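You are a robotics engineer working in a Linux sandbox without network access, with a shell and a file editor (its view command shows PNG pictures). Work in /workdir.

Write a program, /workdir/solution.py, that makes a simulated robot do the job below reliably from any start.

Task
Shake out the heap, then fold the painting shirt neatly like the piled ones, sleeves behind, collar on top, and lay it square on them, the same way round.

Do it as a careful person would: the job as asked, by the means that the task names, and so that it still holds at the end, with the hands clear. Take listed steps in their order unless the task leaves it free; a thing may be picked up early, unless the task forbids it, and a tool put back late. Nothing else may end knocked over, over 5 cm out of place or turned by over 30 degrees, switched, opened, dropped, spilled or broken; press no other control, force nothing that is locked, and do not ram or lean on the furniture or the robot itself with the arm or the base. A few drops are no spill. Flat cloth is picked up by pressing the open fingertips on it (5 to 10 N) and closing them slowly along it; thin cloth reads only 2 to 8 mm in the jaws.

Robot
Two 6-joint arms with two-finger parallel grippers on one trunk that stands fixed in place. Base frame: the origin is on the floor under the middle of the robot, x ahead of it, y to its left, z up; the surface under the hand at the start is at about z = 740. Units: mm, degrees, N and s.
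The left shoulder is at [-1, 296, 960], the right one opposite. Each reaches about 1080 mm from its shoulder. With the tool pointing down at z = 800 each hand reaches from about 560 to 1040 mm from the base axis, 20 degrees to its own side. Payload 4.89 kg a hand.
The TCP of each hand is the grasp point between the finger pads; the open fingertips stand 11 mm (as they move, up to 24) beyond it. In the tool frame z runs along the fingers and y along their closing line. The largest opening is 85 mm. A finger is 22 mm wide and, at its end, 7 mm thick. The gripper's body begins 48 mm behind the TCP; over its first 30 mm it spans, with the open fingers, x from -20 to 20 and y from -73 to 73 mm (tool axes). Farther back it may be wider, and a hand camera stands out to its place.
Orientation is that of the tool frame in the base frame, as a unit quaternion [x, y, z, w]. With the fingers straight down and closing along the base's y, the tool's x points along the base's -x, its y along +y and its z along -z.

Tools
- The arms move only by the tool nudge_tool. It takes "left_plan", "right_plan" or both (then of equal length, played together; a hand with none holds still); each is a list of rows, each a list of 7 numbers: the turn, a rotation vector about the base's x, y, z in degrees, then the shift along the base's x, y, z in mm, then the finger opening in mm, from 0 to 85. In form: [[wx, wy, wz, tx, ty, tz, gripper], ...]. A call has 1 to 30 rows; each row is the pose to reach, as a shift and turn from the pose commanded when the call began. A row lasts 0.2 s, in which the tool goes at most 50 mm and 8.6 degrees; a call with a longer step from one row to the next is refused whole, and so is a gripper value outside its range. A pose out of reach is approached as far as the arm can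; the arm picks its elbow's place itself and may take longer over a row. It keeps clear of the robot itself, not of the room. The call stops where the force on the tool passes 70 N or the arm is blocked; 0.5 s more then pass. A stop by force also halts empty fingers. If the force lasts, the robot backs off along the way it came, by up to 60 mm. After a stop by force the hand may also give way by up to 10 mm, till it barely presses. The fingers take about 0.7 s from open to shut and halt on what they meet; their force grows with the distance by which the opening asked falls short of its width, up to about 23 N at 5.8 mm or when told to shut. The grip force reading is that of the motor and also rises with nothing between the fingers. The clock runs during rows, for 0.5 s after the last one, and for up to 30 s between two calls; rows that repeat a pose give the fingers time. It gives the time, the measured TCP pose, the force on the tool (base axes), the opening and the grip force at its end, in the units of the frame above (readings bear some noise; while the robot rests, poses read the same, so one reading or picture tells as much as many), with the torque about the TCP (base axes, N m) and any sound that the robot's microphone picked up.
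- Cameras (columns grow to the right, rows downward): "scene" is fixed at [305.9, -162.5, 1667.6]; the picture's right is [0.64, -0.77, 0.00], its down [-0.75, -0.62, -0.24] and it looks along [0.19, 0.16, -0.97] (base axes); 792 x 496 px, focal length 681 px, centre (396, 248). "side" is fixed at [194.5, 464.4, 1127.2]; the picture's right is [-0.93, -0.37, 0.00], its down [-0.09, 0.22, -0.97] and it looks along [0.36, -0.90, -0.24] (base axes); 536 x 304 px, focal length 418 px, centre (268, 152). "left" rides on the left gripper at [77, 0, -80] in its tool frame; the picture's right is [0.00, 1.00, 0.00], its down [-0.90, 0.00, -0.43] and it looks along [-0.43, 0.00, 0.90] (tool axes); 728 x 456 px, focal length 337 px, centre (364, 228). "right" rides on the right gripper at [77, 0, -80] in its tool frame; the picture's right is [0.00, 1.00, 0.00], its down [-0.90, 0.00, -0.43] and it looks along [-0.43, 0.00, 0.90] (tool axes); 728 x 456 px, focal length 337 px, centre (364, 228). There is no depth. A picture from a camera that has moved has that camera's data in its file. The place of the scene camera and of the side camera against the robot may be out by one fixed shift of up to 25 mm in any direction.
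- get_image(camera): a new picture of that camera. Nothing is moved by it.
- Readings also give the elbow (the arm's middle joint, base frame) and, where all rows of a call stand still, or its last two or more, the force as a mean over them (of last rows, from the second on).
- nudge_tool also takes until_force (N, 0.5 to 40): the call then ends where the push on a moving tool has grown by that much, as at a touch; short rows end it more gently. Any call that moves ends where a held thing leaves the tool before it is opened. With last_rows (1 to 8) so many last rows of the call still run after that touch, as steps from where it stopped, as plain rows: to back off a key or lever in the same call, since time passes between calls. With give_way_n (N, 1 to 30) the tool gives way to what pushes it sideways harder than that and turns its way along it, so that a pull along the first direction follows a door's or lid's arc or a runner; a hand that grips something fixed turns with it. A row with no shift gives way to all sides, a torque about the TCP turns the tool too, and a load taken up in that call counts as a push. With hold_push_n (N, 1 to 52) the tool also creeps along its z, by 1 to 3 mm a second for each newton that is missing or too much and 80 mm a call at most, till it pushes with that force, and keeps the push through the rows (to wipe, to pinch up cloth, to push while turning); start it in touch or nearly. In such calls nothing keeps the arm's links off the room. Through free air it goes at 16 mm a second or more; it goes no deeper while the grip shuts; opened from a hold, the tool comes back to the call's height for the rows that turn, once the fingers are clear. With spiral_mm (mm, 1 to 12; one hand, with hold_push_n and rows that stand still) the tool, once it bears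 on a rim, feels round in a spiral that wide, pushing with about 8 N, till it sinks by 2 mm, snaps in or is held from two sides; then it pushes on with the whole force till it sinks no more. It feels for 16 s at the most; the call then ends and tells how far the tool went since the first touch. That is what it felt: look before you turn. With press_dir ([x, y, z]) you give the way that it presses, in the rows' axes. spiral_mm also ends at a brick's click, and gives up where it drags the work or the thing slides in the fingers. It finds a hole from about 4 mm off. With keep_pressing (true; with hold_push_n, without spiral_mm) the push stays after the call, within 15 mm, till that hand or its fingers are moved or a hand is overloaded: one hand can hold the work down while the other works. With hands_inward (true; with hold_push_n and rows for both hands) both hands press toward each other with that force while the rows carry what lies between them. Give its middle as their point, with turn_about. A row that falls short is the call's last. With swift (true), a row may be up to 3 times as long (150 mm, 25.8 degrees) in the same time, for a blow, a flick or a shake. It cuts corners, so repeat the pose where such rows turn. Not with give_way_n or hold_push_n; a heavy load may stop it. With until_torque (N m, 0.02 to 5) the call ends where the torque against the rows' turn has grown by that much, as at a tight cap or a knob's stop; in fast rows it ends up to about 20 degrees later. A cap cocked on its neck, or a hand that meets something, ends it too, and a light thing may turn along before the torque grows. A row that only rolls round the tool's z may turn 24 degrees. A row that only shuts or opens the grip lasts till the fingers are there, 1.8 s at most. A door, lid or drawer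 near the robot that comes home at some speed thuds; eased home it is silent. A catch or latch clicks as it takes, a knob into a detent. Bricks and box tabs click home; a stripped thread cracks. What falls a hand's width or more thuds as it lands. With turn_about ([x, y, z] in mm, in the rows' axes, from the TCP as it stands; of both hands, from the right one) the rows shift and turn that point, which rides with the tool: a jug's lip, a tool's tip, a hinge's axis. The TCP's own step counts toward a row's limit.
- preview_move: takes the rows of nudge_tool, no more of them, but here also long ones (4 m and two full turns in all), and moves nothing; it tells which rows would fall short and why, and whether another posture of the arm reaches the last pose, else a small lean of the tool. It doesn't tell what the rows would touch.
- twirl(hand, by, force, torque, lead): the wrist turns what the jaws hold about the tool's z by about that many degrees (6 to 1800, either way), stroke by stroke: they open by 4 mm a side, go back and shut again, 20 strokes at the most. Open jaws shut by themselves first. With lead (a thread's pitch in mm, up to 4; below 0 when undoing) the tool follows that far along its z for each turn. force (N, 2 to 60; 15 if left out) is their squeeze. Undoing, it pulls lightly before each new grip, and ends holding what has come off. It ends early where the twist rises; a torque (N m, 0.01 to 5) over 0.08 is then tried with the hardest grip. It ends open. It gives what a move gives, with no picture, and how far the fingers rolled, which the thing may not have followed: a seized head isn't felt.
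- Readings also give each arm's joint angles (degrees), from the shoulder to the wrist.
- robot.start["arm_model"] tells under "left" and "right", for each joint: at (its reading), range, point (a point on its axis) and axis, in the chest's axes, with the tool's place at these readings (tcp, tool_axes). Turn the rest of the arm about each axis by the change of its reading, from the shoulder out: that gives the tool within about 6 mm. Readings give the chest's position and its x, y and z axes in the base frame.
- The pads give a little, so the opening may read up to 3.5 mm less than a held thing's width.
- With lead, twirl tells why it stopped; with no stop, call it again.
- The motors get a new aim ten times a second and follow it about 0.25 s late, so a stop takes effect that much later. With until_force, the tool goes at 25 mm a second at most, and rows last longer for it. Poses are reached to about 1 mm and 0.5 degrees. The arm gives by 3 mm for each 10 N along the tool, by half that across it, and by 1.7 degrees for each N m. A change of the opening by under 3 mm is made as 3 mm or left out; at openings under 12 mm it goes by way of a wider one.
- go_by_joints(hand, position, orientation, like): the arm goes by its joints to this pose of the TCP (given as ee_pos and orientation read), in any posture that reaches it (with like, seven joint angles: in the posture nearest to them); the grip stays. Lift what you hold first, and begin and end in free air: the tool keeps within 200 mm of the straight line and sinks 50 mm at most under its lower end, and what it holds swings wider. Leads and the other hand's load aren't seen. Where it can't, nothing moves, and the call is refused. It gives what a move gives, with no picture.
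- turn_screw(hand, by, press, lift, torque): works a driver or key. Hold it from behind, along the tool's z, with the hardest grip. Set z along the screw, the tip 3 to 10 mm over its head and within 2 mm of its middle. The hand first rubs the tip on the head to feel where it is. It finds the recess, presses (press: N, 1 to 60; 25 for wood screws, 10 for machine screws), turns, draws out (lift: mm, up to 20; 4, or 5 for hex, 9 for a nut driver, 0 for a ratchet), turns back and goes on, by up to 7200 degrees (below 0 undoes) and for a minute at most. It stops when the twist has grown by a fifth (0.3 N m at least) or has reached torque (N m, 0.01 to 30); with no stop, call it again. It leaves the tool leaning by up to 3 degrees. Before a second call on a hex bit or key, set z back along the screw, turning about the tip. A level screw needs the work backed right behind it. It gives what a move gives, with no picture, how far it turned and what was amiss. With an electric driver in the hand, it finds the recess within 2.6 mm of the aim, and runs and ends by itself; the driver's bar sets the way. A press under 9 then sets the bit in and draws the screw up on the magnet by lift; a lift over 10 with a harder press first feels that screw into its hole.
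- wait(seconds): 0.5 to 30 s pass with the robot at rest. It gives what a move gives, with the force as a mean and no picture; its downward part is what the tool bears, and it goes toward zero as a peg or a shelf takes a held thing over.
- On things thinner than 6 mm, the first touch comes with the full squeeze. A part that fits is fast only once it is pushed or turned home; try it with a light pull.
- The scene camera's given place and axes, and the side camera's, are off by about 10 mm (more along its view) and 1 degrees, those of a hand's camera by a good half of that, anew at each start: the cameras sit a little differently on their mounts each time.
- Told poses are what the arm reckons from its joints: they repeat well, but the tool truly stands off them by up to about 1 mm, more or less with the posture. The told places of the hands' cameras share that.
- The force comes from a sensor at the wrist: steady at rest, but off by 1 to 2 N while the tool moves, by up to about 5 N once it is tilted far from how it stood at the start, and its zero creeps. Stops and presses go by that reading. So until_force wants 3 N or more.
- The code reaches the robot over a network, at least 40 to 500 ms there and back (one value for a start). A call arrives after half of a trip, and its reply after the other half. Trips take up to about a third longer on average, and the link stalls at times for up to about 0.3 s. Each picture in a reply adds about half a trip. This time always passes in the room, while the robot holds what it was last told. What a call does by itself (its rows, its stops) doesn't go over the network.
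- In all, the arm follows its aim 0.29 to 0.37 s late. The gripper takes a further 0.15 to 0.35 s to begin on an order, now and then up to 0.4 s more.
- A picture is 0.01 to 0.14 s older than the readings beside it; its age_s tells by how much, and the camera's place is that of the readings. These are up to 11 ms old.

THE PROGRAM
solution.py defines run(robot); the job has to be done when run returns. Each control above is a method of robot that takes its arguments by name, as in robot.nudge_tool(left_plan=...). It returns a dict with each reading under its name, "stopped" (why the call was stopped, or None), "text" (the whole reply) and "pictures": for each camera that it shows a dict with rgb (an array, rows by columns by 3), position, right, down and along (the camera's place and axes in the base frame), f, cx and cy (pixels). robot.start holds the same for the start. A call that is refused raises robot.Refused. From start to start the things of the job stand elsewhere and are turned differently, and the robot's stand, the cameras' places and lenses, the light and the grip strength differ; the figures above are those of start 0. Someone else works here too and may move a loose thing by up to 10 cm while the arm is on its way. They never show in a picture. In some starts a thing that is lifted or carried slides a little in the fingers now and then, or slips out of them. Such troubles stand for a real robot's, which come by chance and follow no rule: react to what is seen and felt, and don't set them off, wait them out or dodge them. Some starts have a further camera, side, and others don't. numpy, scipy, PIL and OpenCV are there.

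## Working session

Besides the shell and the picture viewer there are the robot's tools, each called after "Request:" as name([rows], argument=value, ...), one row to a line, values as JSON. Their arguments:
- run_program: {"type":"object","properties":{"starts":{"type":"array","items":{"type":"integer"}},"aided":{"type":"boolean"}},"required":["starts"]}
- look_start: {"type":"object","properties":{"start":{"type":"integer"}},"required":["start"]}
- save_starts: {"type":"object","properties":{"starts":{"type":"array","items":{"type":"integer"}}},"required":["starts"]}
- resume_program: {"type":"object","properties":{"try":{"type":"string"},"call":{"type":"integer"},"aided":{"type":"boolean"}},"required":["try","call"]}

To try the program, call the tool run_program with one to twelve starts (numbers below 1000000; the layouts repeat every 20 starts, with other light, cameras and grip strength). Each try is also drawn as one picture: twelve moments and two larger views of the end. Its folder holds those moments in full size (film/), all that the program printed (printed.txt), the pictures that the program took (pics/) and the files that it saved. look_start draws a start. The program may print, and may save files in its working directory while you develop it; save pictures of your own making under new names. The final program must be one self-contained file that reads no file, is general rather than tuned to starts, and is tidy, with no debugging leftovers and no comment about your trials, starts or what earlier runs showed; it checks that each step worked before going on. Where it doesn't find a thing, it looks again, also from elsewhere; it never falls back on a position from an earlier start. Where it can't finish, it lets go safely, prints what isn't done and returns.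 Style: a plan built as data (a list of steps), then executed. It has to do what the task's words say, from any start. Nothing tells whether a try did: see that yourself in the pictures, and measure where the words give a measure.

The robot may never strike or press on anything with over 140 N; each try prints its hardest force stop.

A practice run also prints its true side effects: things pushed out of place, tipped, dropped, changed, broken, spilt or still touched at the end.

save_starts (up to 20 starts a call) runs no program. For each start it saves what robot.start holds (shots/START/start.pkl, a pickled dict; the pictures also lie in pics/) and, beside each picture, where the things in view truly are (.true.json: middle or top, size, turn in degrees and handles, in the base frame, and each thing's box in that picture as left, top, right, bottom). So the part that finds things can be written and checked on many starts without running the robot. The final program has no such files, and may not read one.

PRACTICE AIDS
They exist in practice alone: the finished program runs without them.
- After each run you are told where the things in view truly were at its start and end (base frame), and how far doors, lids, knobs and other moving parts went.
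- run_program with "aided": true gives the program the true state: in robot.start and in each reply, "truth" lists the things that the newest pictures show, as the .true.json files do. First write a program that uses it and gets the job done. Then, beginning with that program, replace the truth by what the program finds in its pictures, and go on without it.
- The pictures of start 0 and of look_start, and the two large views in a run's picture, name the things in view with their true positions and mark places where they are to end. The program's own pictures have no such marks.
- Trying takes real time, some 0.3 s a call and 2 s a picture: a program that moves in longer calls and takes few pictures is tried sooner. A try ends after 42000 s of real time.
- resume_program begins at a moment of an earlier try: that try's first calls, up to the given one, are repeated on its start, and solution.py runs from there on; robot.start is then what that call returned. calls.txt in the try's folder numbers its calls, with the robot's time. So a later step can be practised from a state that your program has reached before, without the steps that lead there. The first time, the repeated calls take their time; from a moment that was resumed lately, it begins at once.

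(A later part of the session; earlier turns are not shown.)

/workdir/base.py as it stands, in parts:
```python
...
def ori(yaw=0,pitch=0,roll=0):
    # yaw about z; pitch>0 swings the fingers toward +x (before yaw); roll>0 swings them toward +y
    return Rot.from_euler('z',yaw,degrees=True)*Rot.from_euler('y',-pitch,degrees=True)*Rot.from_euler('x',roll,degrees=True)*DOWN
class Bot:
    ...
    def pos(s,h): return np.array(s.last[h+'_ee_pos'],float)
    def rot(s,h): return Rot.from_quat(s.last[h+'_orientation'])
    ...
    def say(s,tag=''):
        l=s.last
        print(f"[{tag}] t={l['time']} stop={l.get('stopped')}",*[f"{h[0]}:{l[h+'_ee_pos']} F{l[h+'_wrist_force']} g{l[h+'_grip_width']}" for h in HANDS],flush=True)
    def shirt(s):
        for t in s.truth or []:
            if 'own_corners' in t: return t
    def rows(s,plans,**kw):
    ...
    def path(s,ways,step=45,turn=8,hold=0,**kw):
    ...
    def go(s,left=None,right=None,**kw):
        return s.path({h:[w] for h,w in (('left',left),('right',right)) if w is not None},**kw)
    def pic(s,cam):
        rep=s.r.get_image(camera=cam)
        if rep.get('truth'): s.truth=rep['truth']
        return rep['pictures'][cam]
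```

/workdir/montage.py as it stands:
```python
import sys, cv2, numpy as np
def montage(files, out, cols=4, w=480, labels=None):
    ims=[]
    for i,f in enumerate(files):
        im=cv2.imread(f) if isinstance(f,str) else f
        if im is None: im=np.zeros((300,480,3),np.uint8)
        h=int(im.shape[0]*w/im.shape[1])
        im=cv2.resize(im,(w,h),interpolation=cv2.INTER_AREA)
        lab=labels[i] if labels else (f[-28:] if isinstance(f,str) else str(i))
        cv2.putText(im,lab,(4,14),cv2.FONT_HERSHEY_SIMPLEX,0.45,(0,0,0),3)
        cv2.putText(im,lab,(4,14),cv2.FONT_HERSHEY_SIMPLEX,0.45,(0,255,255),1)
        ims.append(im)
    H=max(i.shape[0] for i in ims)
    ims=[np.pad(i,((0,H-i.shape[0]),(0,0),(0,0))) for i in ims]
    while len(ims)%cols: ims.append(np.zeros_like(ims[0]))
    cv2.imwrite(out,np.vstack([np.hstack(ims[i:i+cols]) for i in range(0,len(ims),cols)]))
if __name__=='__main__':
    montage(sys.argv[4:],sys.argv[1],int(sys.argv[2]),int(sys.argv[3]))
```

```bash
cd /workdir; ls -R runs/003_start1; cat runs/003_start1/calls.txt; head -30 runs/003_start1/printed.txt; python3 montage.py tmp/m.png 2 728 runs/003_start1/pics/0*[1-9]_*.png
```

```text
runs/003_start1:
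calls.txt
film
film.png
pics
printed.txt
solution.py

runs/003_start1/film:
00_0s.png
01_0s.png
02_6s.png
03_6s.png
04_6s.png
05_11s.png
06_11s.png
07_14s.png
08_14s.png
09_14s.png
10_19s.png
11_19s.png

runs/003_start1/pics:
000_left.json
000_left.png
000_right.json
000_right.png
000_scene.json
000_scene.png
000_side.json
000_side.png
002_left.json
002_left.png
003_right.json
003_right.png
010_side.json
010_side.png
011_scene.json
011_scene.png
013_right.json
013_right.png
1 2.6 s nudge_tool
2 2.8 s get_image
3 3.0 s get_image
4 5.6 s nudge_tool
5 7.4 s nudge_tool
6 10.8 s nudge_tool
7 14.1 s nudge_tool
8 14.2 s get_image
9 14.4 s get_image
10 19.0 s nudge_tool
11 19.1 s get_image
{'name': 'yellow painting shirt', 'centre': [417.0, -129.0, 772.0], 'corners': [[318.0, -85.0, 742.0], [488.0, -228.0, 744.0], [518.0, -180.0, 744.0], [369.0, -12.0, 748.0]], 'top_z': 851.0, 'own_corners': [[496.0, -124.0, 741.0], [424.0, -133.0, 741.0], [368.0, -31.0, 741.0], [472.0, -206.0, 741.0]], 'lies_open': 0.2, 'neck': [333.0, -107.0, 745.0]}
time: 2.6
left_ee_pos: [487.3, -88.3, 999.6]
left_orientation: [0.0, 1.0, 0.0, 0.0]
left_wrist_force: [-0.1, 0.0, 0.1]
left_moment: [-0.02, -0.02, -0.01]
left_grip_width: 85.2
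left_gripper_force: 0.0
left_joint angles: [38.3, 24.0, 0.0, 81.7, 105.8, 90.0, 38.3]
left_elbow: [190.9, 307.0, 1347.9]
right_ee_pos: [478.8, -574.3, 950.6]
right_orientation: [-0.001, 1.0, -0.001, 0.0]
right_wrist_force: [0.1, -0.3, 0.0]
right_moment: [0.04, 0.0, -0.01]
right_grip_width: 85.2
right_gripper_force: 0.1
right_joint angles: [-37.7, -2.2, 0.0, 121.5, 119.4, 90.0, -37.8]
right_elbow: [51.9, -405.0, 1385.0]
left joints allow a turn about the tool's z of: [210.0, -130.0]
right joints allow a turn about the tool's z of: [210.0, -130.0]
chest position: [-0.0, 0.0, 960.0]
chest axes: [[1.0, 0.0, 0.0], [0.0, 1.0, 0.0], [0.0, 0.0, 1.0]]
dict_keys(['stopped', 'text', 'time', 'left_ee_pos', 'left_orientation', 'left_wrist_force', 'left_moment', 'left_grip_width', 'left_gripper_force', 'left_joint angles', 'left_elbow', 'right_ee_pos', 'right_orientation', 'right_wrist_force', 'right_moment', 'right_grip_width', 'right_gripper_force', 'right_joint angles', 'right_elbow', "left joints allow a turn about the tool's z of", "right joints allow a turn about the tool's z of", 'chest position', 'chest axes', 'truth', 'pictures']) dict_keys([])
dict_keys(['stopped', 'text', 'taken', 'truth', 'pictures']) taken
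[down] t=7.4 stop=None l:[416.5, -128.9, 799.8] F[-0.5, -0.4, 0.6] g85.2 r:[479.0, -573.9, 950.5] F[-0.2, 0.3, -0.2] g85.2
[closed] t=10.8 stop=None l:[416.7, -129.1, 800.1] F[-0.8, -0.2, 0.5] g10.4 r:[479.0, -573.9, 950.4] F[0.0, 0.2, -0.3] g85.2
[up] t=14.1 stop=None l:[504.3, -128.3, 1280.5] F[-0.2, -0.4, -0.5] g10.4 r:[479.2, -574.2, 950.1] F[0.3, 0.1, 0.2] g85.2
{'name': 'yellow painting shirt', 'centre': [507.0, -129.0, 1212.0], 'corners': [[424.0, -67.0, 1151.0], [409.0, -146.0, 1197.0], [573.0, -164.0, 1207.0], [576.0, -67.0, 1173.0]], 'top_z': 1310.0, 'own_corners': [[572.0, -91.0, 1143.0], [531.0, -117.0, 1181.0], [434.0, -77.0, 1147.0], [556.0, -153.0, 1047.0]], 'lies_open': 0.13, 'neck': [415.0, -134.0, 1184.0]}
[look] t=19.0 stop=None l:[504.5, -128.8, 1280.7] F[-0.3, -0.3, -0.4] g10.4 r:[516.1, -579.5, 1049.9] F[-0.6, 1.4, 0.4] g85.2
{'name': 'yellow painting shirt', 'centre': [507.0, -129.0, 1212.0], 'corners': [[425.0, -66.0, 1152.0], [409.0, -146.0, 1197.0], [587.0, -153.0, 1066.0], [575.0, -66.0, 1173.0]], 'top_z': 1310.0, 'own_corners': [[570.0, -89.0, 1143.0], [530.0, -117.0, 1181.0], [434.0, -76.0, 1147.0], [558.0, -154.0, 1048.0]], 'lies_open': 0.13, 'neck': [415.0, -134.0, 1184.0]}
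```

View /workdir/runs/003_start1/film.png

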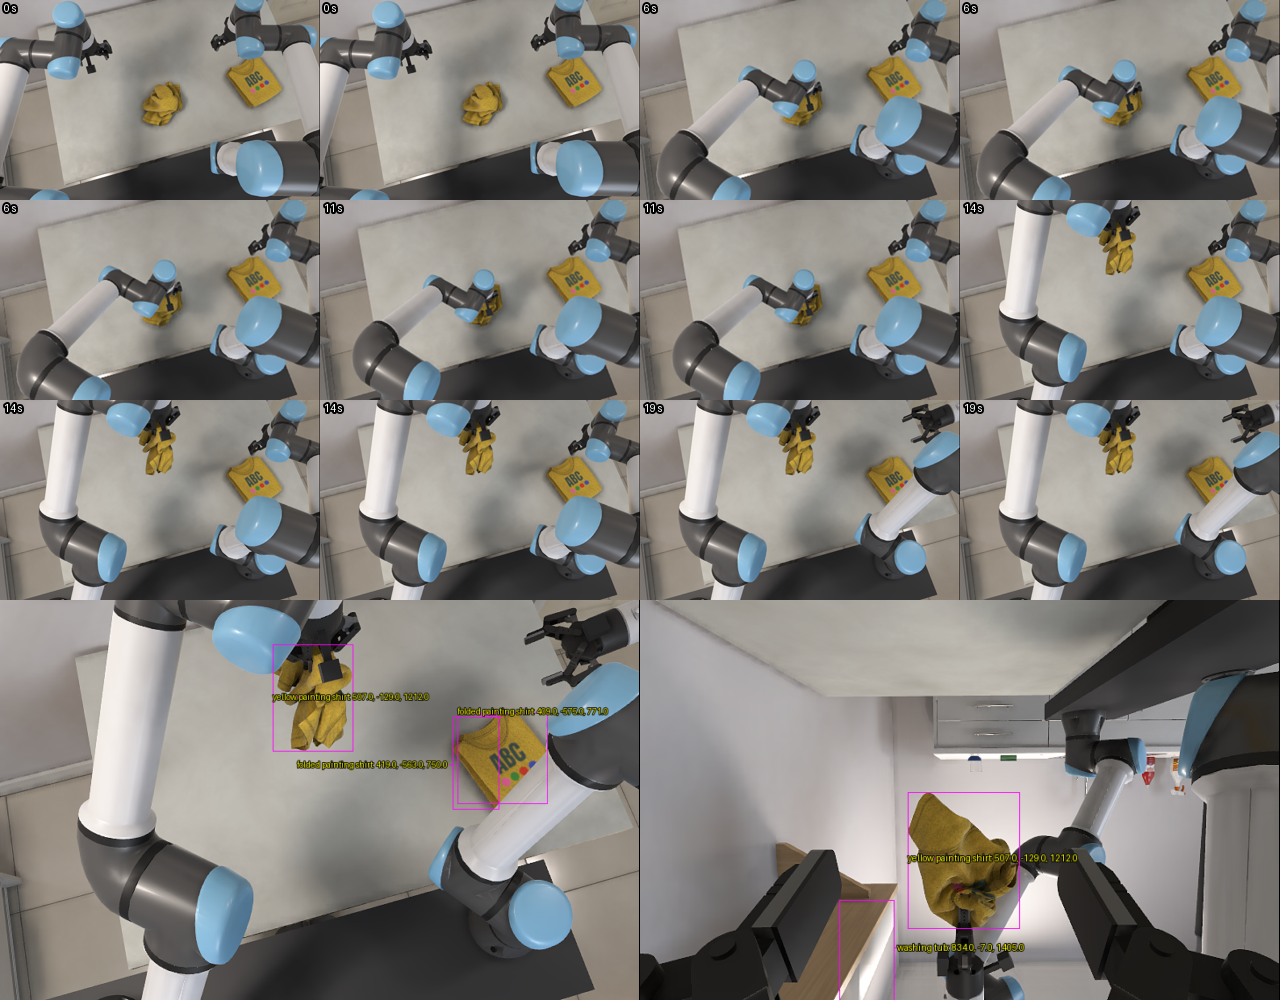

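View /workdir/tmp/m.png

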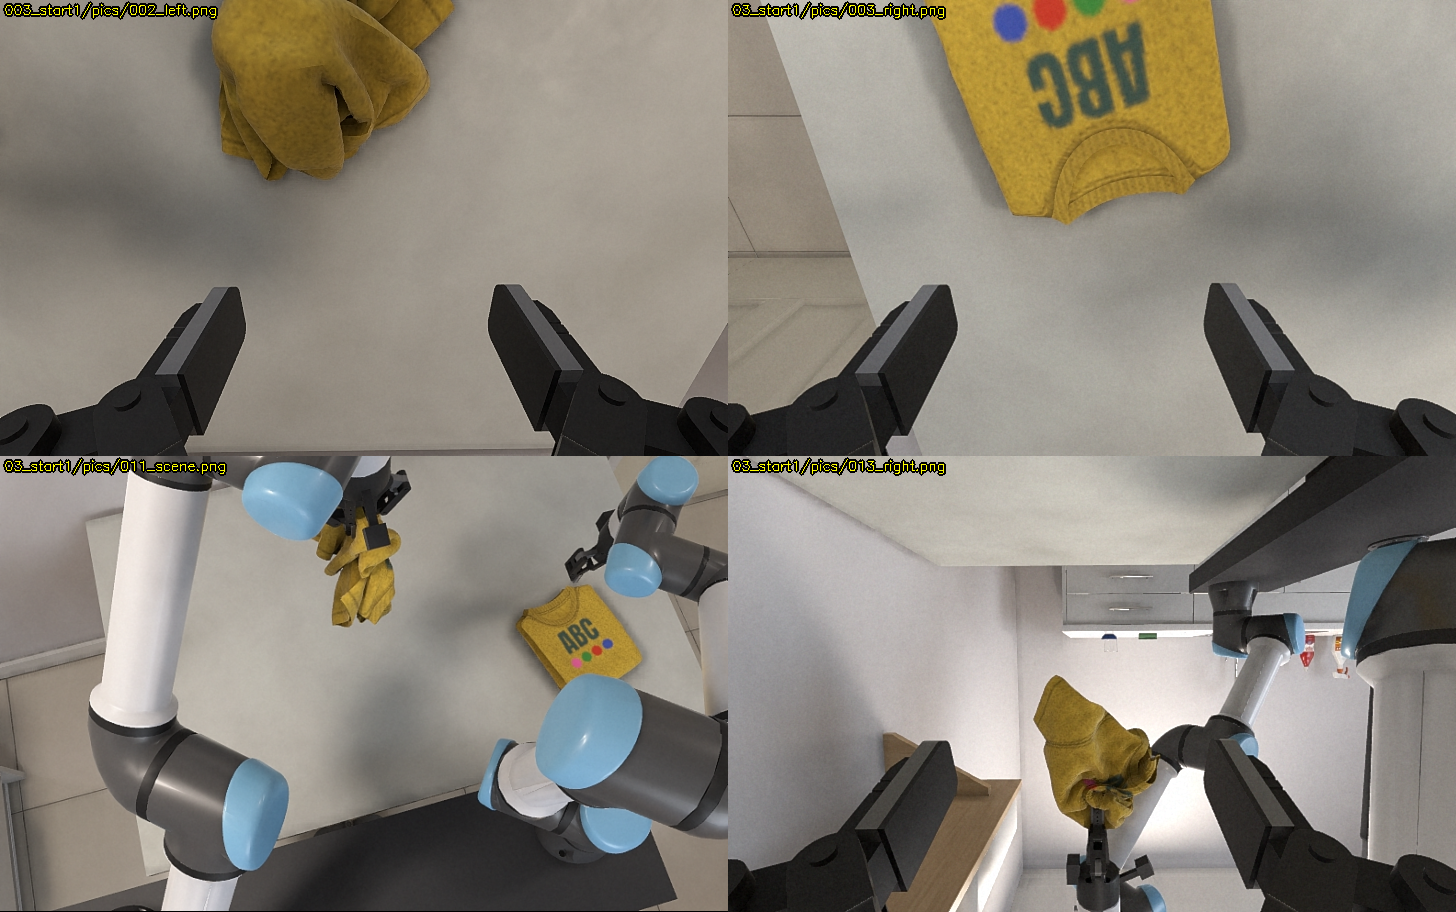

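```bash
cd /workdir; cat >> base.py <<'EOF'
    def pinch(s,h,xy,yaw=0,open_=50,push=7,ztop=800,rows=8):
        s.go(**{h:([xy[0],xy[1],ztop],ori(yaw),open_)})
        s.go(**{h:([xy[0],xy[1],740],)},step=10,until_force=5); s.say('touch')
        p,r=s.pos(h),s.rot(h)
        s.rows({h:[(p,r,open_*(1-i/rows)) for i in range(rows+1)]+[(p,r,0)]*2},hold_push_n=push); s.say('pinched')
import pickle,os
def which(robot):
    for i in range(20):
        try: d=pickle.load(open(f'/workdir/shots/{i}/start.pkl','rb'))
        except Exception as e: print('no read',e); return None
        if np.allclose(d['left_ee_pos'],robot.start['left_ee_pos'],atol=1.5) and np.allclose(d['right_ee_pos'],robot.start['right_ee_pos'],atol=1.5): return i
EOF
cat > exp.py <<'EOF'
def run(robot):
    b=Bot(robot); t0=time.time()
    print('cwd',os.getcwd(),'wall',time.strftime('%X'))
    sh=b.shirt(); c=np.array(sh['centre']); oc=np.array(sh['own_corners'])
    if abs(robot.start['left_ee_pos'][1]-97.7)<2:
        A,B=oc[2],oc[3]
        A=A+(c-A)/np.linalg.norm((c-A)[:2])*20; B=B+(c-B)/np.linalg.norm((c-B)[:2])*5
        b.go(left=([A[0],A[1],900],ori()))
        b.pinch('left',A,0); print('wall',time.time()-t0)
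        b.go(left=([450,100,1000],)); b.say('lift')
        b.go(left=([450,100,1280],)); b.say('lift')
        b.go(right=([480,-350,1050],ori(90,60)));b.pic('right'); b.pic('side');print(b.shirt()); print('wall',time.time()-t0)
    else:
        b.go(left=([c[0],c[1],880],ori(),40))
        b.go(left=([c[0],c[1],835],ori()),step=20); b.say('down')
        b.go(left=(None,None,0),hold=1); b.say('closed'); print('wall',time.time()-t0)
        b.go(left=([450,0,1200],)); b.say('up'); b.pic('side'); print(b.shirt()); print('wall',time.time()-t0)
        b.path({'left':[([450,0,1100],),([450,0,1100],),([450,0,1240],),([450,0,1240],)]*3},step=145,swift=True); b.say('shaken')
        print('wall',time.time()-t0)
        b.go(right=([480,-350,1050],ori(90,60)));b.pic('right'); b.pic('side');print(b.shirt()); print('wall',time.time()-t0)
    print('wall',time.strftime('%X'))
EOF
cat base.py exp.py > solution.py
```

```text
(no output)
```

Request:
run_program(starts=[1,2,7], aided=true)

```text
start 1: the program ran to its end; ended at 24 s after 9 calls; force stops 0; side effects: shirt is still touched; picture: runs/004_start1/film.png
truly, at the start (base frame, mm): yellow painting shirt middle [417.0, -129.0, 772.0], its own corners (two of the hem, then the upper outer ends) [[496.0, -124.0, 741.0], [424.0, -133.0, 741.0], [368.0, -31.0, 741.0], [472.0, -206.0, 741.0]], the middle of its top edge [333.0, -107.0, 745.0], 20% lying open; folded painting shirt middle [409.0, -575.0, 771.0], turned -74.0 degrees; folded painting shirt middle [419.0, -563.0, 750.0], turned -77.0 degrees
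truly, at the end (base frame, mm): yellow painting shirt middle [441.0, 94.0, 1029.0], its own corners (two of the hem, then the upper outer ends) [[365.0, 75.0, 822.0], [517.0, 55.0, 981.0], [441.0, 103.0, 1251.0], [460.0, 91.0, 827.0]], the middle of its top edge [513.0, 115.0, 1045.0], 11% lying open; folded painting shirt middle [409.0, -575.0, 771.0], turned -74.0 degrees; folded painting shirt middle [419.0, -563.0, 750.0], turned -77.0 degrees
cwd /workdir/runs/004_start1 wall 15:51:42
[touch] t=6.1 stop=stopped in row 6 (left hand): the force on the tool changed by as much as was asked; the commanded pose now lies on the row's line, as far along as the tool got l:[377.7, -49.1, 767.0] F[-0.6, 0.7, 3.0] g50.4 r:[504.0, -409.4, 1031.0] F[-0.3, 0.0, -0.2] g85.2
[pinched] t=15.5 stop=None l:[377.4, -49.7, 769.0] F[0.5, -0.4, 7.8] g7.2 r:[504.0, -409.4, 1031.1] F[-0.1, 0.1, 0.0] g85.2
wall 117.99965190887451
[lift] t=17.7 stop=None l:[449.8, 101.0, 997.7] F[-0.2, -0.7, -0.4] g6.4 r:[504.1, -409.4, 1031.0] F[-0.2, 0.1, 0.2] g85.2
[lift] t=19.8 stop=None l:[449.6, 100.4, 1280.1] F[-0.1, -0.2, -1.1] g6.4 r:[504.0, -409.3, 1031.1] F[-0.1, 0.3, -0.3] g85.2
{'name': 'yellow painting shirt', 'centre': [441.0, 94.0, 1029.0], 'corners': [[348.0, 68.0, 852.0], [405.0, 26.0, 905.0], [535.0, 120.0, 1094.0], [428.0, 162.0, 903.0]], 'top_z': 1282.0, 'own_corners': [[365.0, 75.0, 822.0], [516.0, 56.0, 980.0], [441.0, 103.0, 1251.0], [460.0, 92.0, 827.0]], 'lies_open': 0.11, 'neck': [513.0, 115.0, 1045.0]}
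wall 178.38748240470886
wall 15:54:41

start 2: the program ran to its end; ended at 21 s after 9 calls; force stops 0; side effects: shirt is still touched; picture: runs/004_start2/film.png
truly, at the start (base frame, mm): yellow painting shirt middle [417.0, -129.0, 772.0], its own corners (two of the hem, then the upper outer ends) [[496.0, -125.0, 741.0], [424.0, -133.0, 741.0], [368.0, -31.0, 741.0], [472.0, -206.0, 741.0]], the middle of its top edge [333.0, -107.0, 745.0], 20% lying open; folded painting shirt middle [403.0, -513.0, 771.0], turned -56.0 degrees; folded painting shirt middle [408.0, -508.0, 750.0], turned -59.0 degrees
truly, at the end (base frame, mm): yellow painting shirt middle [447.0, -2.0, 1069.0], its own corners (two of the hem, then the upper outer ends) [[485.0, 46.0, 1032.0], [443.0, 18.0, 1038.0], [387.0, -42.0, 934.0], [523.0, 18.0, 942.0]], the middle of its top edge [430.0, -38.0, 949.0], 14% lying open; folded painting shirt middle [403.0, -513.0, 771.0], turned -56.0 degrees; folded painting shirt middle [408.0, -508.0, 750.0], turned -59.0 degrees
cwd /workdir/runs/004_start2 wall 15:51:42
[down] t=3.6 stop=None l:[417.0, -129.0, 835.4] F[-0.3, -0.6, 1.1] g39.6 r:[515.3, -356.5, 1025.1] F[0.1, -0.3, -0.1] g85.2
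[closed] t=9.8 stop=None l:[417.0, -129.0, 835.3] F[-0.1, -0.4, 1.0] g3.1 r:[515.3, -356.5, 1025.1] F[0.0, 0.0, -0.1] g85.2
wall 40.08679676055908
[up] t=12.5 stop=None l:[450.0, 0.1, 1200.0] F[-0.1, -0.5, -1.0] g3.1 r:[515.3, -356.5, 1025.1] F[-0.1, 0.0, -0.2] g85.2
{'name': 'yellow painting shirt', 'centre': [445.0, -7.0, 1030.0], 'corners': [[407.0, 67.0, 1051.0], [369.0, -72.0, 992.0], [508.0, -77.0, 920.0], [511.0, 62.0, 987.0]], 'top_z': 1189.0, 'own_corners': [[478.0, 46.0, 992.0], [443.0, 9.0, 999.0], [384.0, -58.0, 899.0], [514.0, 23.0, 902.0]], 'lies_open': 0.14, 'neck': [428.0, -52.0, 912.0]}
wall 56.71505832672119
[shaken] t=16.2 stop=None l:[450.1, 0.1, 1239.8] F[-0.1, -0.6, -0.7] g3.1 r:[515.3, -356.4, 1025.1] F[-0.3, 0.2, 0.1] g85.2
wall 73.60061645507812
{'name': 'yellow painting shirt', 'centre': [447.0, -2.0, 1069.0], 'corners': [[368.0, -59.0, 1027.0], [503.0, -79.0, 959.0], [519.0, 59.0, 1027.0], [409.0, 74.0, 1093.0]], 'top_z': 1228.0, 'own_corners': [[485.0, 46.0, 1032.0], [443.0, 19.0, 1038.0], [387.0, -41.0, 934.0], [523.0, 19.0, 942.0]], 'lies_open': 0.14, 'neck': [430.0, -37.0, 949.0]}
wall 93.90236973762512
wall 15:53:16

start 7: the program ran to its end; ended at 20 s after 9 calls; force stops 0; side effects: shirt is still touched; picture: runs/004_start7/film.png
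truly, at the start (base frame, mm): yellow painting shirt middle [423.0, -111.0, 772.0], its own corners (two of the hem, then the upper outer ends) [[344.0, -115.0, 741.0], [416.0, -107.0, 741.0], [472.0, -209.0, 741.0], [368.0, -34.0, 741.0]], the middle of its top edge [507.0, -133.0, 745.0], 20% lying open; folded painting shirt middle [356.0, -473.0, 771.0], turned -92.0 degrees; folded painting shirt middle [366.0, -472.0, 750.0], turned -95.0 degrees
truly, at the end (base frame, mm): yellow painting shirt middle [455.0, -2.0, 1070.0], its own corners (two of the hem, then the upper outer ends) [[417.0, -36.0, 1030.0], [455.0, -20.0, 1038.0], [555.0, -13.0, 942.0], [381.0, -28.0, 946.0]], the middle of its top edge [481.0, 42.0, 948.0], 14% lying open; folded painting shirt middle [356.0, -473.0, 771.0], turned -92.0 degrees; folded painting shirt middle [366.0, -472.0, 750.0], turned -95.0 degrees
cwd /workdir/runs/004_start7 wall 15:51:42
[down] t=3.6 stop=None l:[423.8, -111.2, 835.9] F[0.6, -0.1, 0.3] g40.0 r:[592.5, -371.2, 1009.5] F[0.2, -0.2, -0.1] g85.2
[closed] t=9.7 stop=None l:[423.8, -111.2, 835.9] F[0.6, 0.0, -0.1] g3.5 r:[592.5, -371.2, 1009.5] F[0.0, -0.1, -0.4] g85.2
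wall 45.35897088050842
[up] t=12.3 stop=None l:[449.7, 0.7, 1200.1] F[-0.2, 0.6, -1.2] g3.5 r:[592.6, -371.2, 1009.5] F[0.2, -0.2, -0.4] g85.2
{'name': 'yellow painting shirt', 'centre': [456.0, -3.0, 1032.0], 'corners': [[385.0, 64.0, 921.0], [396.0, -71.0, 994.0], [563.0, -40.0, 999.0], [572.0, -3.0, 920.0]], 'top_z': 1189.0, 'own_corners': [[420.0, -43.0, 993.0], [454.0, -18.0, 1000.0], [560.0, -12.0, 906.0], [387.0, -37.0, 908.0]], 'lies_open': 0.13, 'neck': [476.0, 48.0, 911.0]}
wall 62.145708084106445
[shaken] t=15.8 stop=None l:[450.2, -0.3, 1240.0] F[0.7, 0.9, -1.0] g3.5 r:[592.5, -371.0, 1009.5] F[-0.2, -0.1, -0.3] g85.2
wall 78.72325205802917
{'name': 'yellow painting shirt', 'centre': [455.0, -2.0, 1071.0], 'corners': [[391.0, -64.0, 1032.0], [556.0, -41.0, 1039.0], [566.0, -6.0, 950.0], [391.0, 72.0, 962.0]], 'top_z': 1228.0, 'own_corners': [[417.0, -36.0, 1030.0], [455.0, -20.0, 1038.0], [555.0, -13.0, 942.0], [381.0, -28.0, 946.0]], 'lies_open': 0.14, 'neck': [480.0, 42.0, 948.0]}
wall 103.5649778842926
wall 15:53:26
```

```bash
cd /workdir; python3 montage.py tmp/m.png 2 728 runs/004_start*/pics/0*[1-9]_*.png; cat runs/004_start1/calls.txt runs/004_start2/calls.txt
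```

```text
1 2.2 s nudge_tool
2 3.5 s nudge_tool
3 6.1 s nudge_tool
4 15.5 s nudge_tool
5 17.7 s nudge_tool
6 19.8 s nudge_tool
7 23.4 s nudge_tool
8 23.6 s get_image
9 23.8 s get_image
1 2.1 s nudge_tool
2 3.6 s nudge_tool
3 9.8 s nudge_tool
4 12.5 s nudge_tool
5 12.7 s get_image
6 16.2 s nudge_tool
7 19.9 s nudge_tool
8 20.2 s get_image
9 20.5 s get_image
```

View /workdir/tmp/m.png

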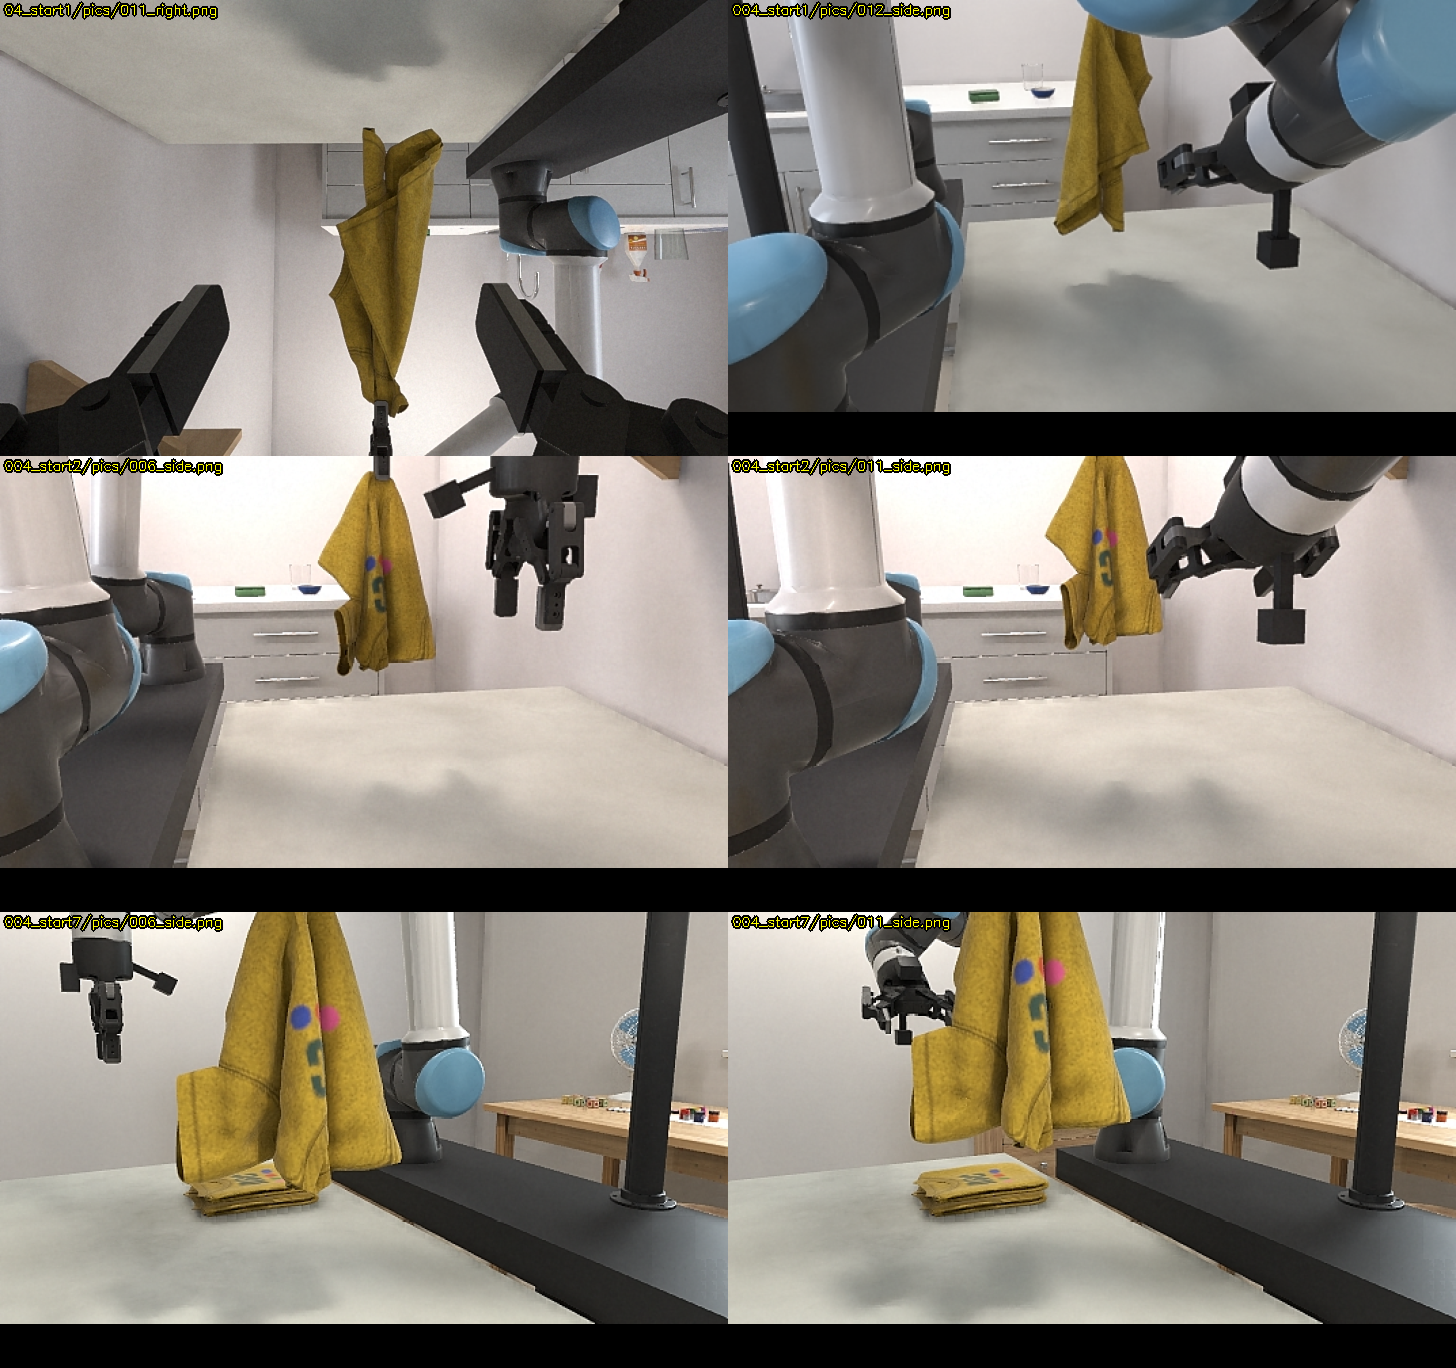

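```bash
cd /workdir; cat >> base.py <<'EOF'
def variant():
    import re
    return int(re.search(r'start(\d+)',os.getcwd()).group(1))
def brief(b):
    s=b.shirt()
    return s and (s['own_corners'],s['neck'],s['lies_open'],s['top_z'])
def touch2(b,pts,yaws,open_=50,push=7,rows=4,ztop=790):
    b.go(**{h:([p[0],p[1],ztop],ori(yaws[h]),open_) for h,p in pts.items()})
    for h,p in pts.items():
        b.go(**{h:([p[0],p[1],745],)},step=10,until_force=4); b.say('touch')
    b.rows({h:[(b.pos(h),b.rot(h),open_*(1-i/rows)) for i in range(1,rows+1)] for h in pts},hold_push_n=push); b.say('pinched')
def topview(b,h='right',x=560,y=-100,z=1200):
    if h=='right': b.go(left=([450,400,1050],ori()),right=([x-80,y,z],ori(0,-15)))
    else: b.go(right=([450,-450,1050],ori()),left=([x-80,y,z],ori(0,-15)))
    return b.pic(h)
EOF
cat > exp.py <<'EOF'
def run(robot):
    b=Bot(robot); v=variant()//20
    sh=b.shirt(); c=np.array(sh['centre']); oc=np.array(sh['own_corners'])
    if v in (0,1):
        A=np.array([c[0]-45,c[1]+80]); B=np.array([c[0]+85,c[1]-80])
        b.go(left=([A[0],A[1]+20,900],ori()),right=([B[0],B[1]-50,900],ori()))
        b.go(right=([B[0],B[1]-150,900],ori()))
        touch2(b,{'left':A},{'left':0})
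        b.go(left=([450,100,1000],)); b.go(left=([480,60,1290],),hold=3); b.say('lift'); b.pic('scene');print(brief(b))
        oc=np.array(b.shirt()['own_corners'])
        T=oc[3] if v==0 else oc[np.argmin(oc[:2,2])]
        R=ori(90,55); ax=R.apply([0,0,1])
        b.go(right=(T+[0,0,25]-ax*150,R,85)); b.pic('right'); print(brief(b))
        b.go(right=(T+[0,0,25]+ax*5,R,85)); b.pic('right')
        b.go(right=(None,None,0)); b.say('grasp'); b.pic('right')
        b.go(left=([480,150,1200],ori(0,0,-30)),right=([480,-220,1200],ori(90,30))); b.say('spread'); 
        b.go(left=([480,220,1200],),right=([480,-290,1200],),step=10,until_force=4); b.say('taut')
        b.pic('scene'); b.pic('side'); print(brief(b))
        yl,yr=b.pos('left')[1]-8,b.pos('right')[1]+8
        b.path({'left':[([300,yl,1150],),([330,yl,1050],),([680,yl,790],)],'right':[([300,yr,1150],),([330,yr,1050],),([680,yr,790],)]}); b.say('laid')
        b.go(left=(None,None,60),right=(None,None,60))
        b.go(left=([680,yl+30,900],),right=([680,yr-30,900],))
        topview(b); print(brief(b))
    else:
        b.go(left=([c[0],c[1],880],ori(),40))
        b.go(left=([c[0],c[1],835],ori()),step=20); b.say('down')
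        b.go(left=(None,None,0)); b.say('closed')
        b.go(left=([450,0,1150],)); b.say('up'); b.pic('scene'); print(brief(b))
        if v==2:
            b.path({'left':[([330,-50,1070],),([330,-50,1020],),([680,-50,790],)]})
            b.go(left=(None,None,60)); b.go(left=([680,-50,900],))
            topview(b); print(brief(b))
        else:
            b.go(left=([480,60,1200],),hold=3); b.pic('scene')
            oc=np.array(b.shirt()['own_corners']); T=oc[2+np.argmin(oc[2:,1])]
            R=ori(90,55); ax=R.apply([0,0,1])
            b.go(right=(T+[0,0,20]-ax*150,R,85)); b.pic('right'); print(brief(b))
            b.go(right=(T+[0,0,20]+ax*10,R,85)); b.pic('right')
            b.go(right=(None,None,0)); b.say('grasp'); b.pic('right')
            b.go(left=([480,150,1200],ori(0,0,-30)),right=([480,-120,1200],ori(90,30))); b.say('spread'); b.pic('scene')
            b.go(left=(None,None,85)); b.go(left=([480,350,1200],ori()),right=([480,-100,1290],ori(90,0)),hold=3); b.say('released'); b.pic('scene'); b.pic('side'); print(brief(b))
            b.path({'right':[([330,-50,1200],),([300,-50,1150],),([720,-50,790],)]})
            b.go(right=(None,None,60)); b.go(right=([700,-50,900],))
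            topview(b); print(brief(b))
EOF
cat base.py exp.py > solution.py
```

```text
(no output)
```

Request:
run_program(starts=[1,21,41,61], aided=true)

```text
start 1: the program ran to its end; ended at 45 s after 23 calls; force stops 0; side effects: none; picture: runs/005_start1/film.png
truly, at the start (base frame, mm): yellow painting shirt middle [417.0, -129.0, 772.0], its own corners (two of the hem, then the upper outer ends) [[496.0, -124.0, 741.0], [424.0, -133.0, 741.0], [368.0, -31.0, 741.0], [472.0, -206.0, 741.0]], the middle of its top edge [333.0, -107.0, 745.0], 20% lying open; folded painting shirt middle [409.0, -575.0, 771.0], turned -74.0 degrees; folded painting shirt middle [419.0, -563.0, 750.0], turned -77.0 degrees
truly, at the end (base frame, mm): yellow painting shirt middle [618.0, -48.0, 748.0], its own corners (two of the hem, then the upper outer ends) [[436.0, -211.0, 742.0], [416.0, 94.0, 742.0], [677.0, 166.0, 741.0], [696.0, -274.0, 741.0]], the middle of its top edge [720.0, -46.0, 742.0], 70% lying open
[touch] t=7.2 stop=stopped in row 4 (left hand): the force on the tool changed by as much as was asked; the commanded pose now lies on the row's line, as far along as the tool got l:[372.4, -49.8, 765.2] F[-0.6, 0.4, 3.1] g50.4 r:[501.8, -359.1, 900.2] F[-0.7, 0.3, 0.0] g85.2
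[pinched] t=15.2 stop=None l:[372.8, -50.3, 767.9] F[-1.2, 0.4, 8.2] g6.4 r:[501.7, -359.0, 900.2] F[-0.5, 0.3, -0.2] g85.2
[lift] t=20.2 stop=None l:[479.6, 59.6, 1290.0] F[0.0, 0.0, -0.9] g6.4 r:[501.8, -359.1, 900.1] F[-0.3, 0.7, 0.0] g85.2
([[418.0, -14.0, 832.0], [479.0, -46.0, 994.0], [475.0, 61.0, 1263.0], [502.0, 63.0, 840.0]], [548.0, 78.0, 1061.0], 0.11, 1287.0)
([[402.0, 16.0, 831.0], [435.0, -34.0, 991.0], [475.0, 62.0, 1263.0], [502.0, 50.0, 839.0]], [553.0, 61.0, 1061.0], 0.11, 1287.0)
[grasp] t=28.0 stop=None l:[479.6, 59.5, 1289.9] F[-0.3, -0.6, -0.7] g6.4 r:[501.6, 67.0, 862.0] F[-0.5, 1.1, -0.1] g2.8
[spread] t=31.0 stop=None l:[480.4, 149.6, 1200.5] F[-0.9, -0.7, 0.7] g6.0 r:[480.5, -220.1, 1199.4] F[0.3, 1.0, -0.7] g2.8
[taut] t=33.5 stop=stopped in row 5 (right hand): the force on the tool changed by as much as was asked; the commanded pose now lies on the row's line, as far along as the tool got l:[480.3, 183.1, 1200.2] F[-1.3, -3.6, 0.7] g6.0 r:[480.1, -252.2, 1199.7] F[-0.3, 3.9, -1.0] g2.8
([[478.0, -211.0, 953.0], [459.0, 80.0, 922.0], [476.0, 171.0, 1175.0], [480.0, -258.0, 1173.0]], [515.0, -47.0, 1117.0], 0.17, 1230.0)
[laid] t=38.4 stop=None l:[680.0, 175.3, 789.9] F[-1.7, -1.4, 0.8] g6.0 r:[679.4, -244.4, 790.7] F[-0.7, 1.3, -0.8] g2.8
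([[436.0, -211.0, 742.0], [416.0, 94.0, 742.0], [677.0, 166.0, 741.0], [696.0, -274.0, 741.0]], [720.0, -46.0, 742.0], 0.7, 769.0)

start 21: the program ran to its end; ended at 50 s after 23 calls; force stops 0; side effects: none; picture: runs/005_start21/film.png
truly, at the start (base frame, mm): yellow painting shirt middle [417.0, -129.0, 772.0], its own corners (two of the hem, then the upper outer ends) [[496.0, -124.0, 741.0], [424.0, -133.0, 741.0], [368.0, -31.0, 741.0], [472.0, -206.0, 741.0]], the middle of its top edge [333.0, -107.0, 745.0], 20% lying open; folded painting shirt middle [409.0, -575.0, 771.0], turned -74.0 degrees; folded painting shirt middle [419.0, -563.0, 750.0], turned -77.0 degrees
truly, at the end (base frame, mm): yellow painting shirt middle [606.0, 19.0, 748.0], its own corners (two of the hem, then the upper outer ends) [[687.0, -242.0, 751.0], [568.0, -32.0, 742.0], [676.0, 215.0, 756.0], [398.0, -86.0, 742.0]], the middle of its top edge [506.0, 151.0, 742.0], 63% lying open
[touch] t=8.2 stop=stopped in row 4 (left hand): the force on the tool changed by as much as was asked; the commanded pose now lies on the row's line, as far along as the tool got l:[372.3, -49.4, 765.3] F[-0.5, 0.6, 2.6] g50.4 r:[502.4, -358.6, 900.3] F[0.6, 0.3, -0.2] g85.3
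[pinched] t=12.6 stop=None l:[372.0, -49.8, 768.0] F[1.3, -0.8, 7.2] g4.8 r:[502.4, -358.5, 900.4] F[0.7, 0.5, 0.2] g85.3
[lift] t=18.3 stop=None l:[480.1, 60.4, 1290.4] F[0.2, -0.1, -1.1] g4.8 r:[502.4, -358.6, 900.3] F[0.9, 0.3, 0.0] g85.3
([[413.0, -12.0, 835.0], [433.0, -22.0, 990.0], [476.0, 62.0, 1264.0], [500.0, 57.0, 838.0]], [571.0, 54.0, 1070.0], 0.09, 1289.0)
([[401.0, 21.0, 833.0], [418.0, -1.0, 987.0], [476.0, 62.0, 1264.0], [499.0, 67.0, 838.0]], [569.0, 58.0, 1069.0], 0.1, 1289.0)
[grasp] t=28.4 stop=None l:[480.1, 60.4, 1290.4] F[0.2, -0.2, -1.3] g4.8 r:[412.7, -8.1, 857.3] F[-0.8, 1.0, 0.9] g1.7
[spread] t=32.1 stop=None l:[480.2, 149.4, 1199.5] F[-0.3, -1.1, -1.0] g4.8 r:[479.5, -220.3, 1199.2] F[0.3, 1.2, 0.8] g1.7
[taut] t=36.1 stop=None l:[479.8, 219.7, 1200.3] F[-0.5, -3.1, -0.6] g4.8 r:[480.2, -289.0, 1199.5] F[-0.3, 4.0, 0.6] g1.7
([[475.0, -272.0, 1163.0], [505.0, -48.0, 1043.0], [475.0, 207.0, 1177.0], [497.0, -107.0, 892.0]], [500.0, 129.0, 984.0], 0.16, 1203.0)
[laid] t=42.0 stop=None l:[679.4, 212.2, 790.2] F[-1.1, -1.5, -0.1] g4.8 r:[680.0, -281.1, 790.3] F[-0.5, 2.2, 0.6] g1.7
([[687.0, -242.0, 751.0], [568.0, -32.0, 742.0], [676.0, 215.0, 756.0], [398.0, -86.0, 742.0]], [506.0, 151.0, 742.0], 0.63, 781.0)

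start 41: the program ran to its end; ended at 25 s after 10 calls; force stops 0; side effects: none; picture: runs/005_start41/film.png
truly, at the start (base frame, mm): yellow painting shirt middle [417.0, -129.0, 772.0], its own corners (two of the hem, then the upper outer ends) [[496.0, -124.0, 741.0], [424.0, -133.0, 741.0], [368.0, -31.0, 741.0], [472.0, -206.0, 741.0]], the middle of its top edge [333.0, -107.0, 745.0], 20% lying open; folded painting shirt middle [409.0, -575.0, 771.0], turned -74.0 degrees; folded painting shirt middle [419.0, -563.0, 750.0], turned -77.0 degrees
truly, at the end (base frame, mm): yellow painting shirt middle [548.0, -61.0, 762.0], its own corners (two of the hem, then the upper outer ends) [[514.0, -33.0, 751.0], [516.0, -67.0, 765.0], [389.0, -68.0, 749.0], [472.0, -48.0, 741.0]], the middle of its top edge [438.0, -128.0, 750.0], 22% lying open
[down] t=3.9 stop=None l:[417.2, -128.7, 835.4] F[0.4, -0.8, 0.6] g39.9 r:[470.3, -430.0, 1084.7] F[0.1, 0.0, 0.0] g85.1
[closed] t=10.0 stop=None l:[417.2, -128.7, 835.7] F[0.6, -1.0, 0.6] g3.6 r:[470.3, -430.0, 1084.7] F[0.0, -0.2, -0.2] g85.1
[up] t=12.6 stop=None l:[449.9, 0.6, 1150.6] F[0.2, 0.1, -1.1] g3.6 r:[470.4, -430.0, 1084.6] F[0.0, -0.1, 0.0] g85.1
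([[466.0, 36.0, 940.0], [445.0, -2.0, 950.0], [345.0, 11.0, 856.0], [507.0, 37.0, 856.0]], [418.0, -63.0, 867.0], 0.15, 1139.0)
([[514.0, -33.0, 751.0], [516.0, -67.0, 765.0], [389.0, -68.0, 749.0], [472.0, -48.0, 741.0]], [438.0, -128.0, 750.0], 0.22, 801.0)

start 61: the program ran to its end; ended at 40 s after 24 calls; force stops 0; side effects: none; picture: runs/005_start61/film.png
truly, at the start (base frame, mm): yellow painting shirt middle [417.0, -129.0, 772.0], its own corners (two of the hem, then the upper outer ends) [[496.0, -124.0, 741.0], [424.0, -133.0, 741.0], [368.0, -31.0, 741.0], [472.0, -206.0, 741.0]], the middle of its top edge [333.0, -107.0, 745.0], 20% lying open; folded painting shirt middle [409.0, -575.0, 771.0], turned -74.0 degrees; folded painting shirt middle [419.0, -563.0, 750.0], turned -77.0 degrees
truly, at the end (base frame, mm): yellow painting shirt middle [496.0, -27.0, 754.0], its own corners (two of the hem, then the upper outer ends) [[335.0, -55.0, 742.0], [427.0, -117.0, 760.0], [726.0, -64.0, 741.0], [427.0, -38.0, 741.0]], the middle of its top edge [550.0, -123.0, 743.0], 38% lying open
[down] t=3.8 stop=None l:[417.6, -128.5, 835.4] F[0.7, -0.2, 0.6] g39.6 r:[558.1, -567.6, 1067.9] F[0.2, 0.0, -0.3] g85.2
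[closed] t=6.3 stop=None l:[417.6, -128.6, 835.7] F[0.3, -0.3, 0.1] g4.1 r:[558.1, -567.6, 1067.9] F[-0.1, 0.0, 0.0] g85.2
[up] t=8.7 stop=None l:[449.0, 0.4, 1149.6] F[0.4, 0.2, -0.3] g4.1 r:[558.2, -567.6, 1067.9] F[-0.2, -0.2, 0.3] g85.2
([[483.0, 34.0, 947.0], [447.0, 20.0, 951.0], [351.0, -16.0, 855.0], [506.0, 53.0, 873.0]], [444.0, -27.0, 876.0], 0.13, 1141.0)
([[517.0, 86.0, 997.0], [481.0, 79.0, 1001.0], [398.0, 25.0, 902.0], [548.0, 93.0, 921.0]], [475.0, 32.0, 926.0], 0.14, 1191.0)
[grasp] t=20.0 stop=None l:[480.5, 59.8, 1199.8] F[0.3, -0.5, -0.1] g4.1 r:[401.9, 54.3, 912.6] F[-0.2, -1.4, 1.4] g2.4
[spread] t=22.9 stop=None l:[479.9, 149.9, 1200.4] F[0.1, -1.1, -0.2] g4.1 r:[479.4, -119.8, 1199.7] F[-0.1, 0.0, 0.5] g2.4
[released] t=27.7 stop=None l:[480.1, 350.2, 1200.4] F[0.7, 0.6, 0.3] g85.2 r:[480.8, -100.2, 1290.8] F[-0.3, -0.6, -0.6] g2.4
([[470.0, -112.0, 818.0], [433.0, -125.0, 979.0], [481.0, -110.0, 1276.0], [553.0, -102.0, 842.0]], [446.0, -138.0, 1073.0], 0.11, 1310.0)
([[335.0, -55.0, 742.0], [427.0, -117.0, 760.0], [726.0, -64.0, 741.0], [427.0, -38.0, 741.0]], [550.0, -123.0, 743.0], 0.38, 788.0)
```

```bash
cd /workdir; python3 montage.py tmp/m.png 3 640 $(ls runs/005_start1/pics/*.png | grep -v /000_) $(ls runs/005_start21/pics/*.png | grep -v /000_ | tail -5); python3 montage.py tmp/m2.png 3 640 $(ls runs/005_start[46]1/pics/*.png | grep -v /000_)
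```

```text
(no output)
```

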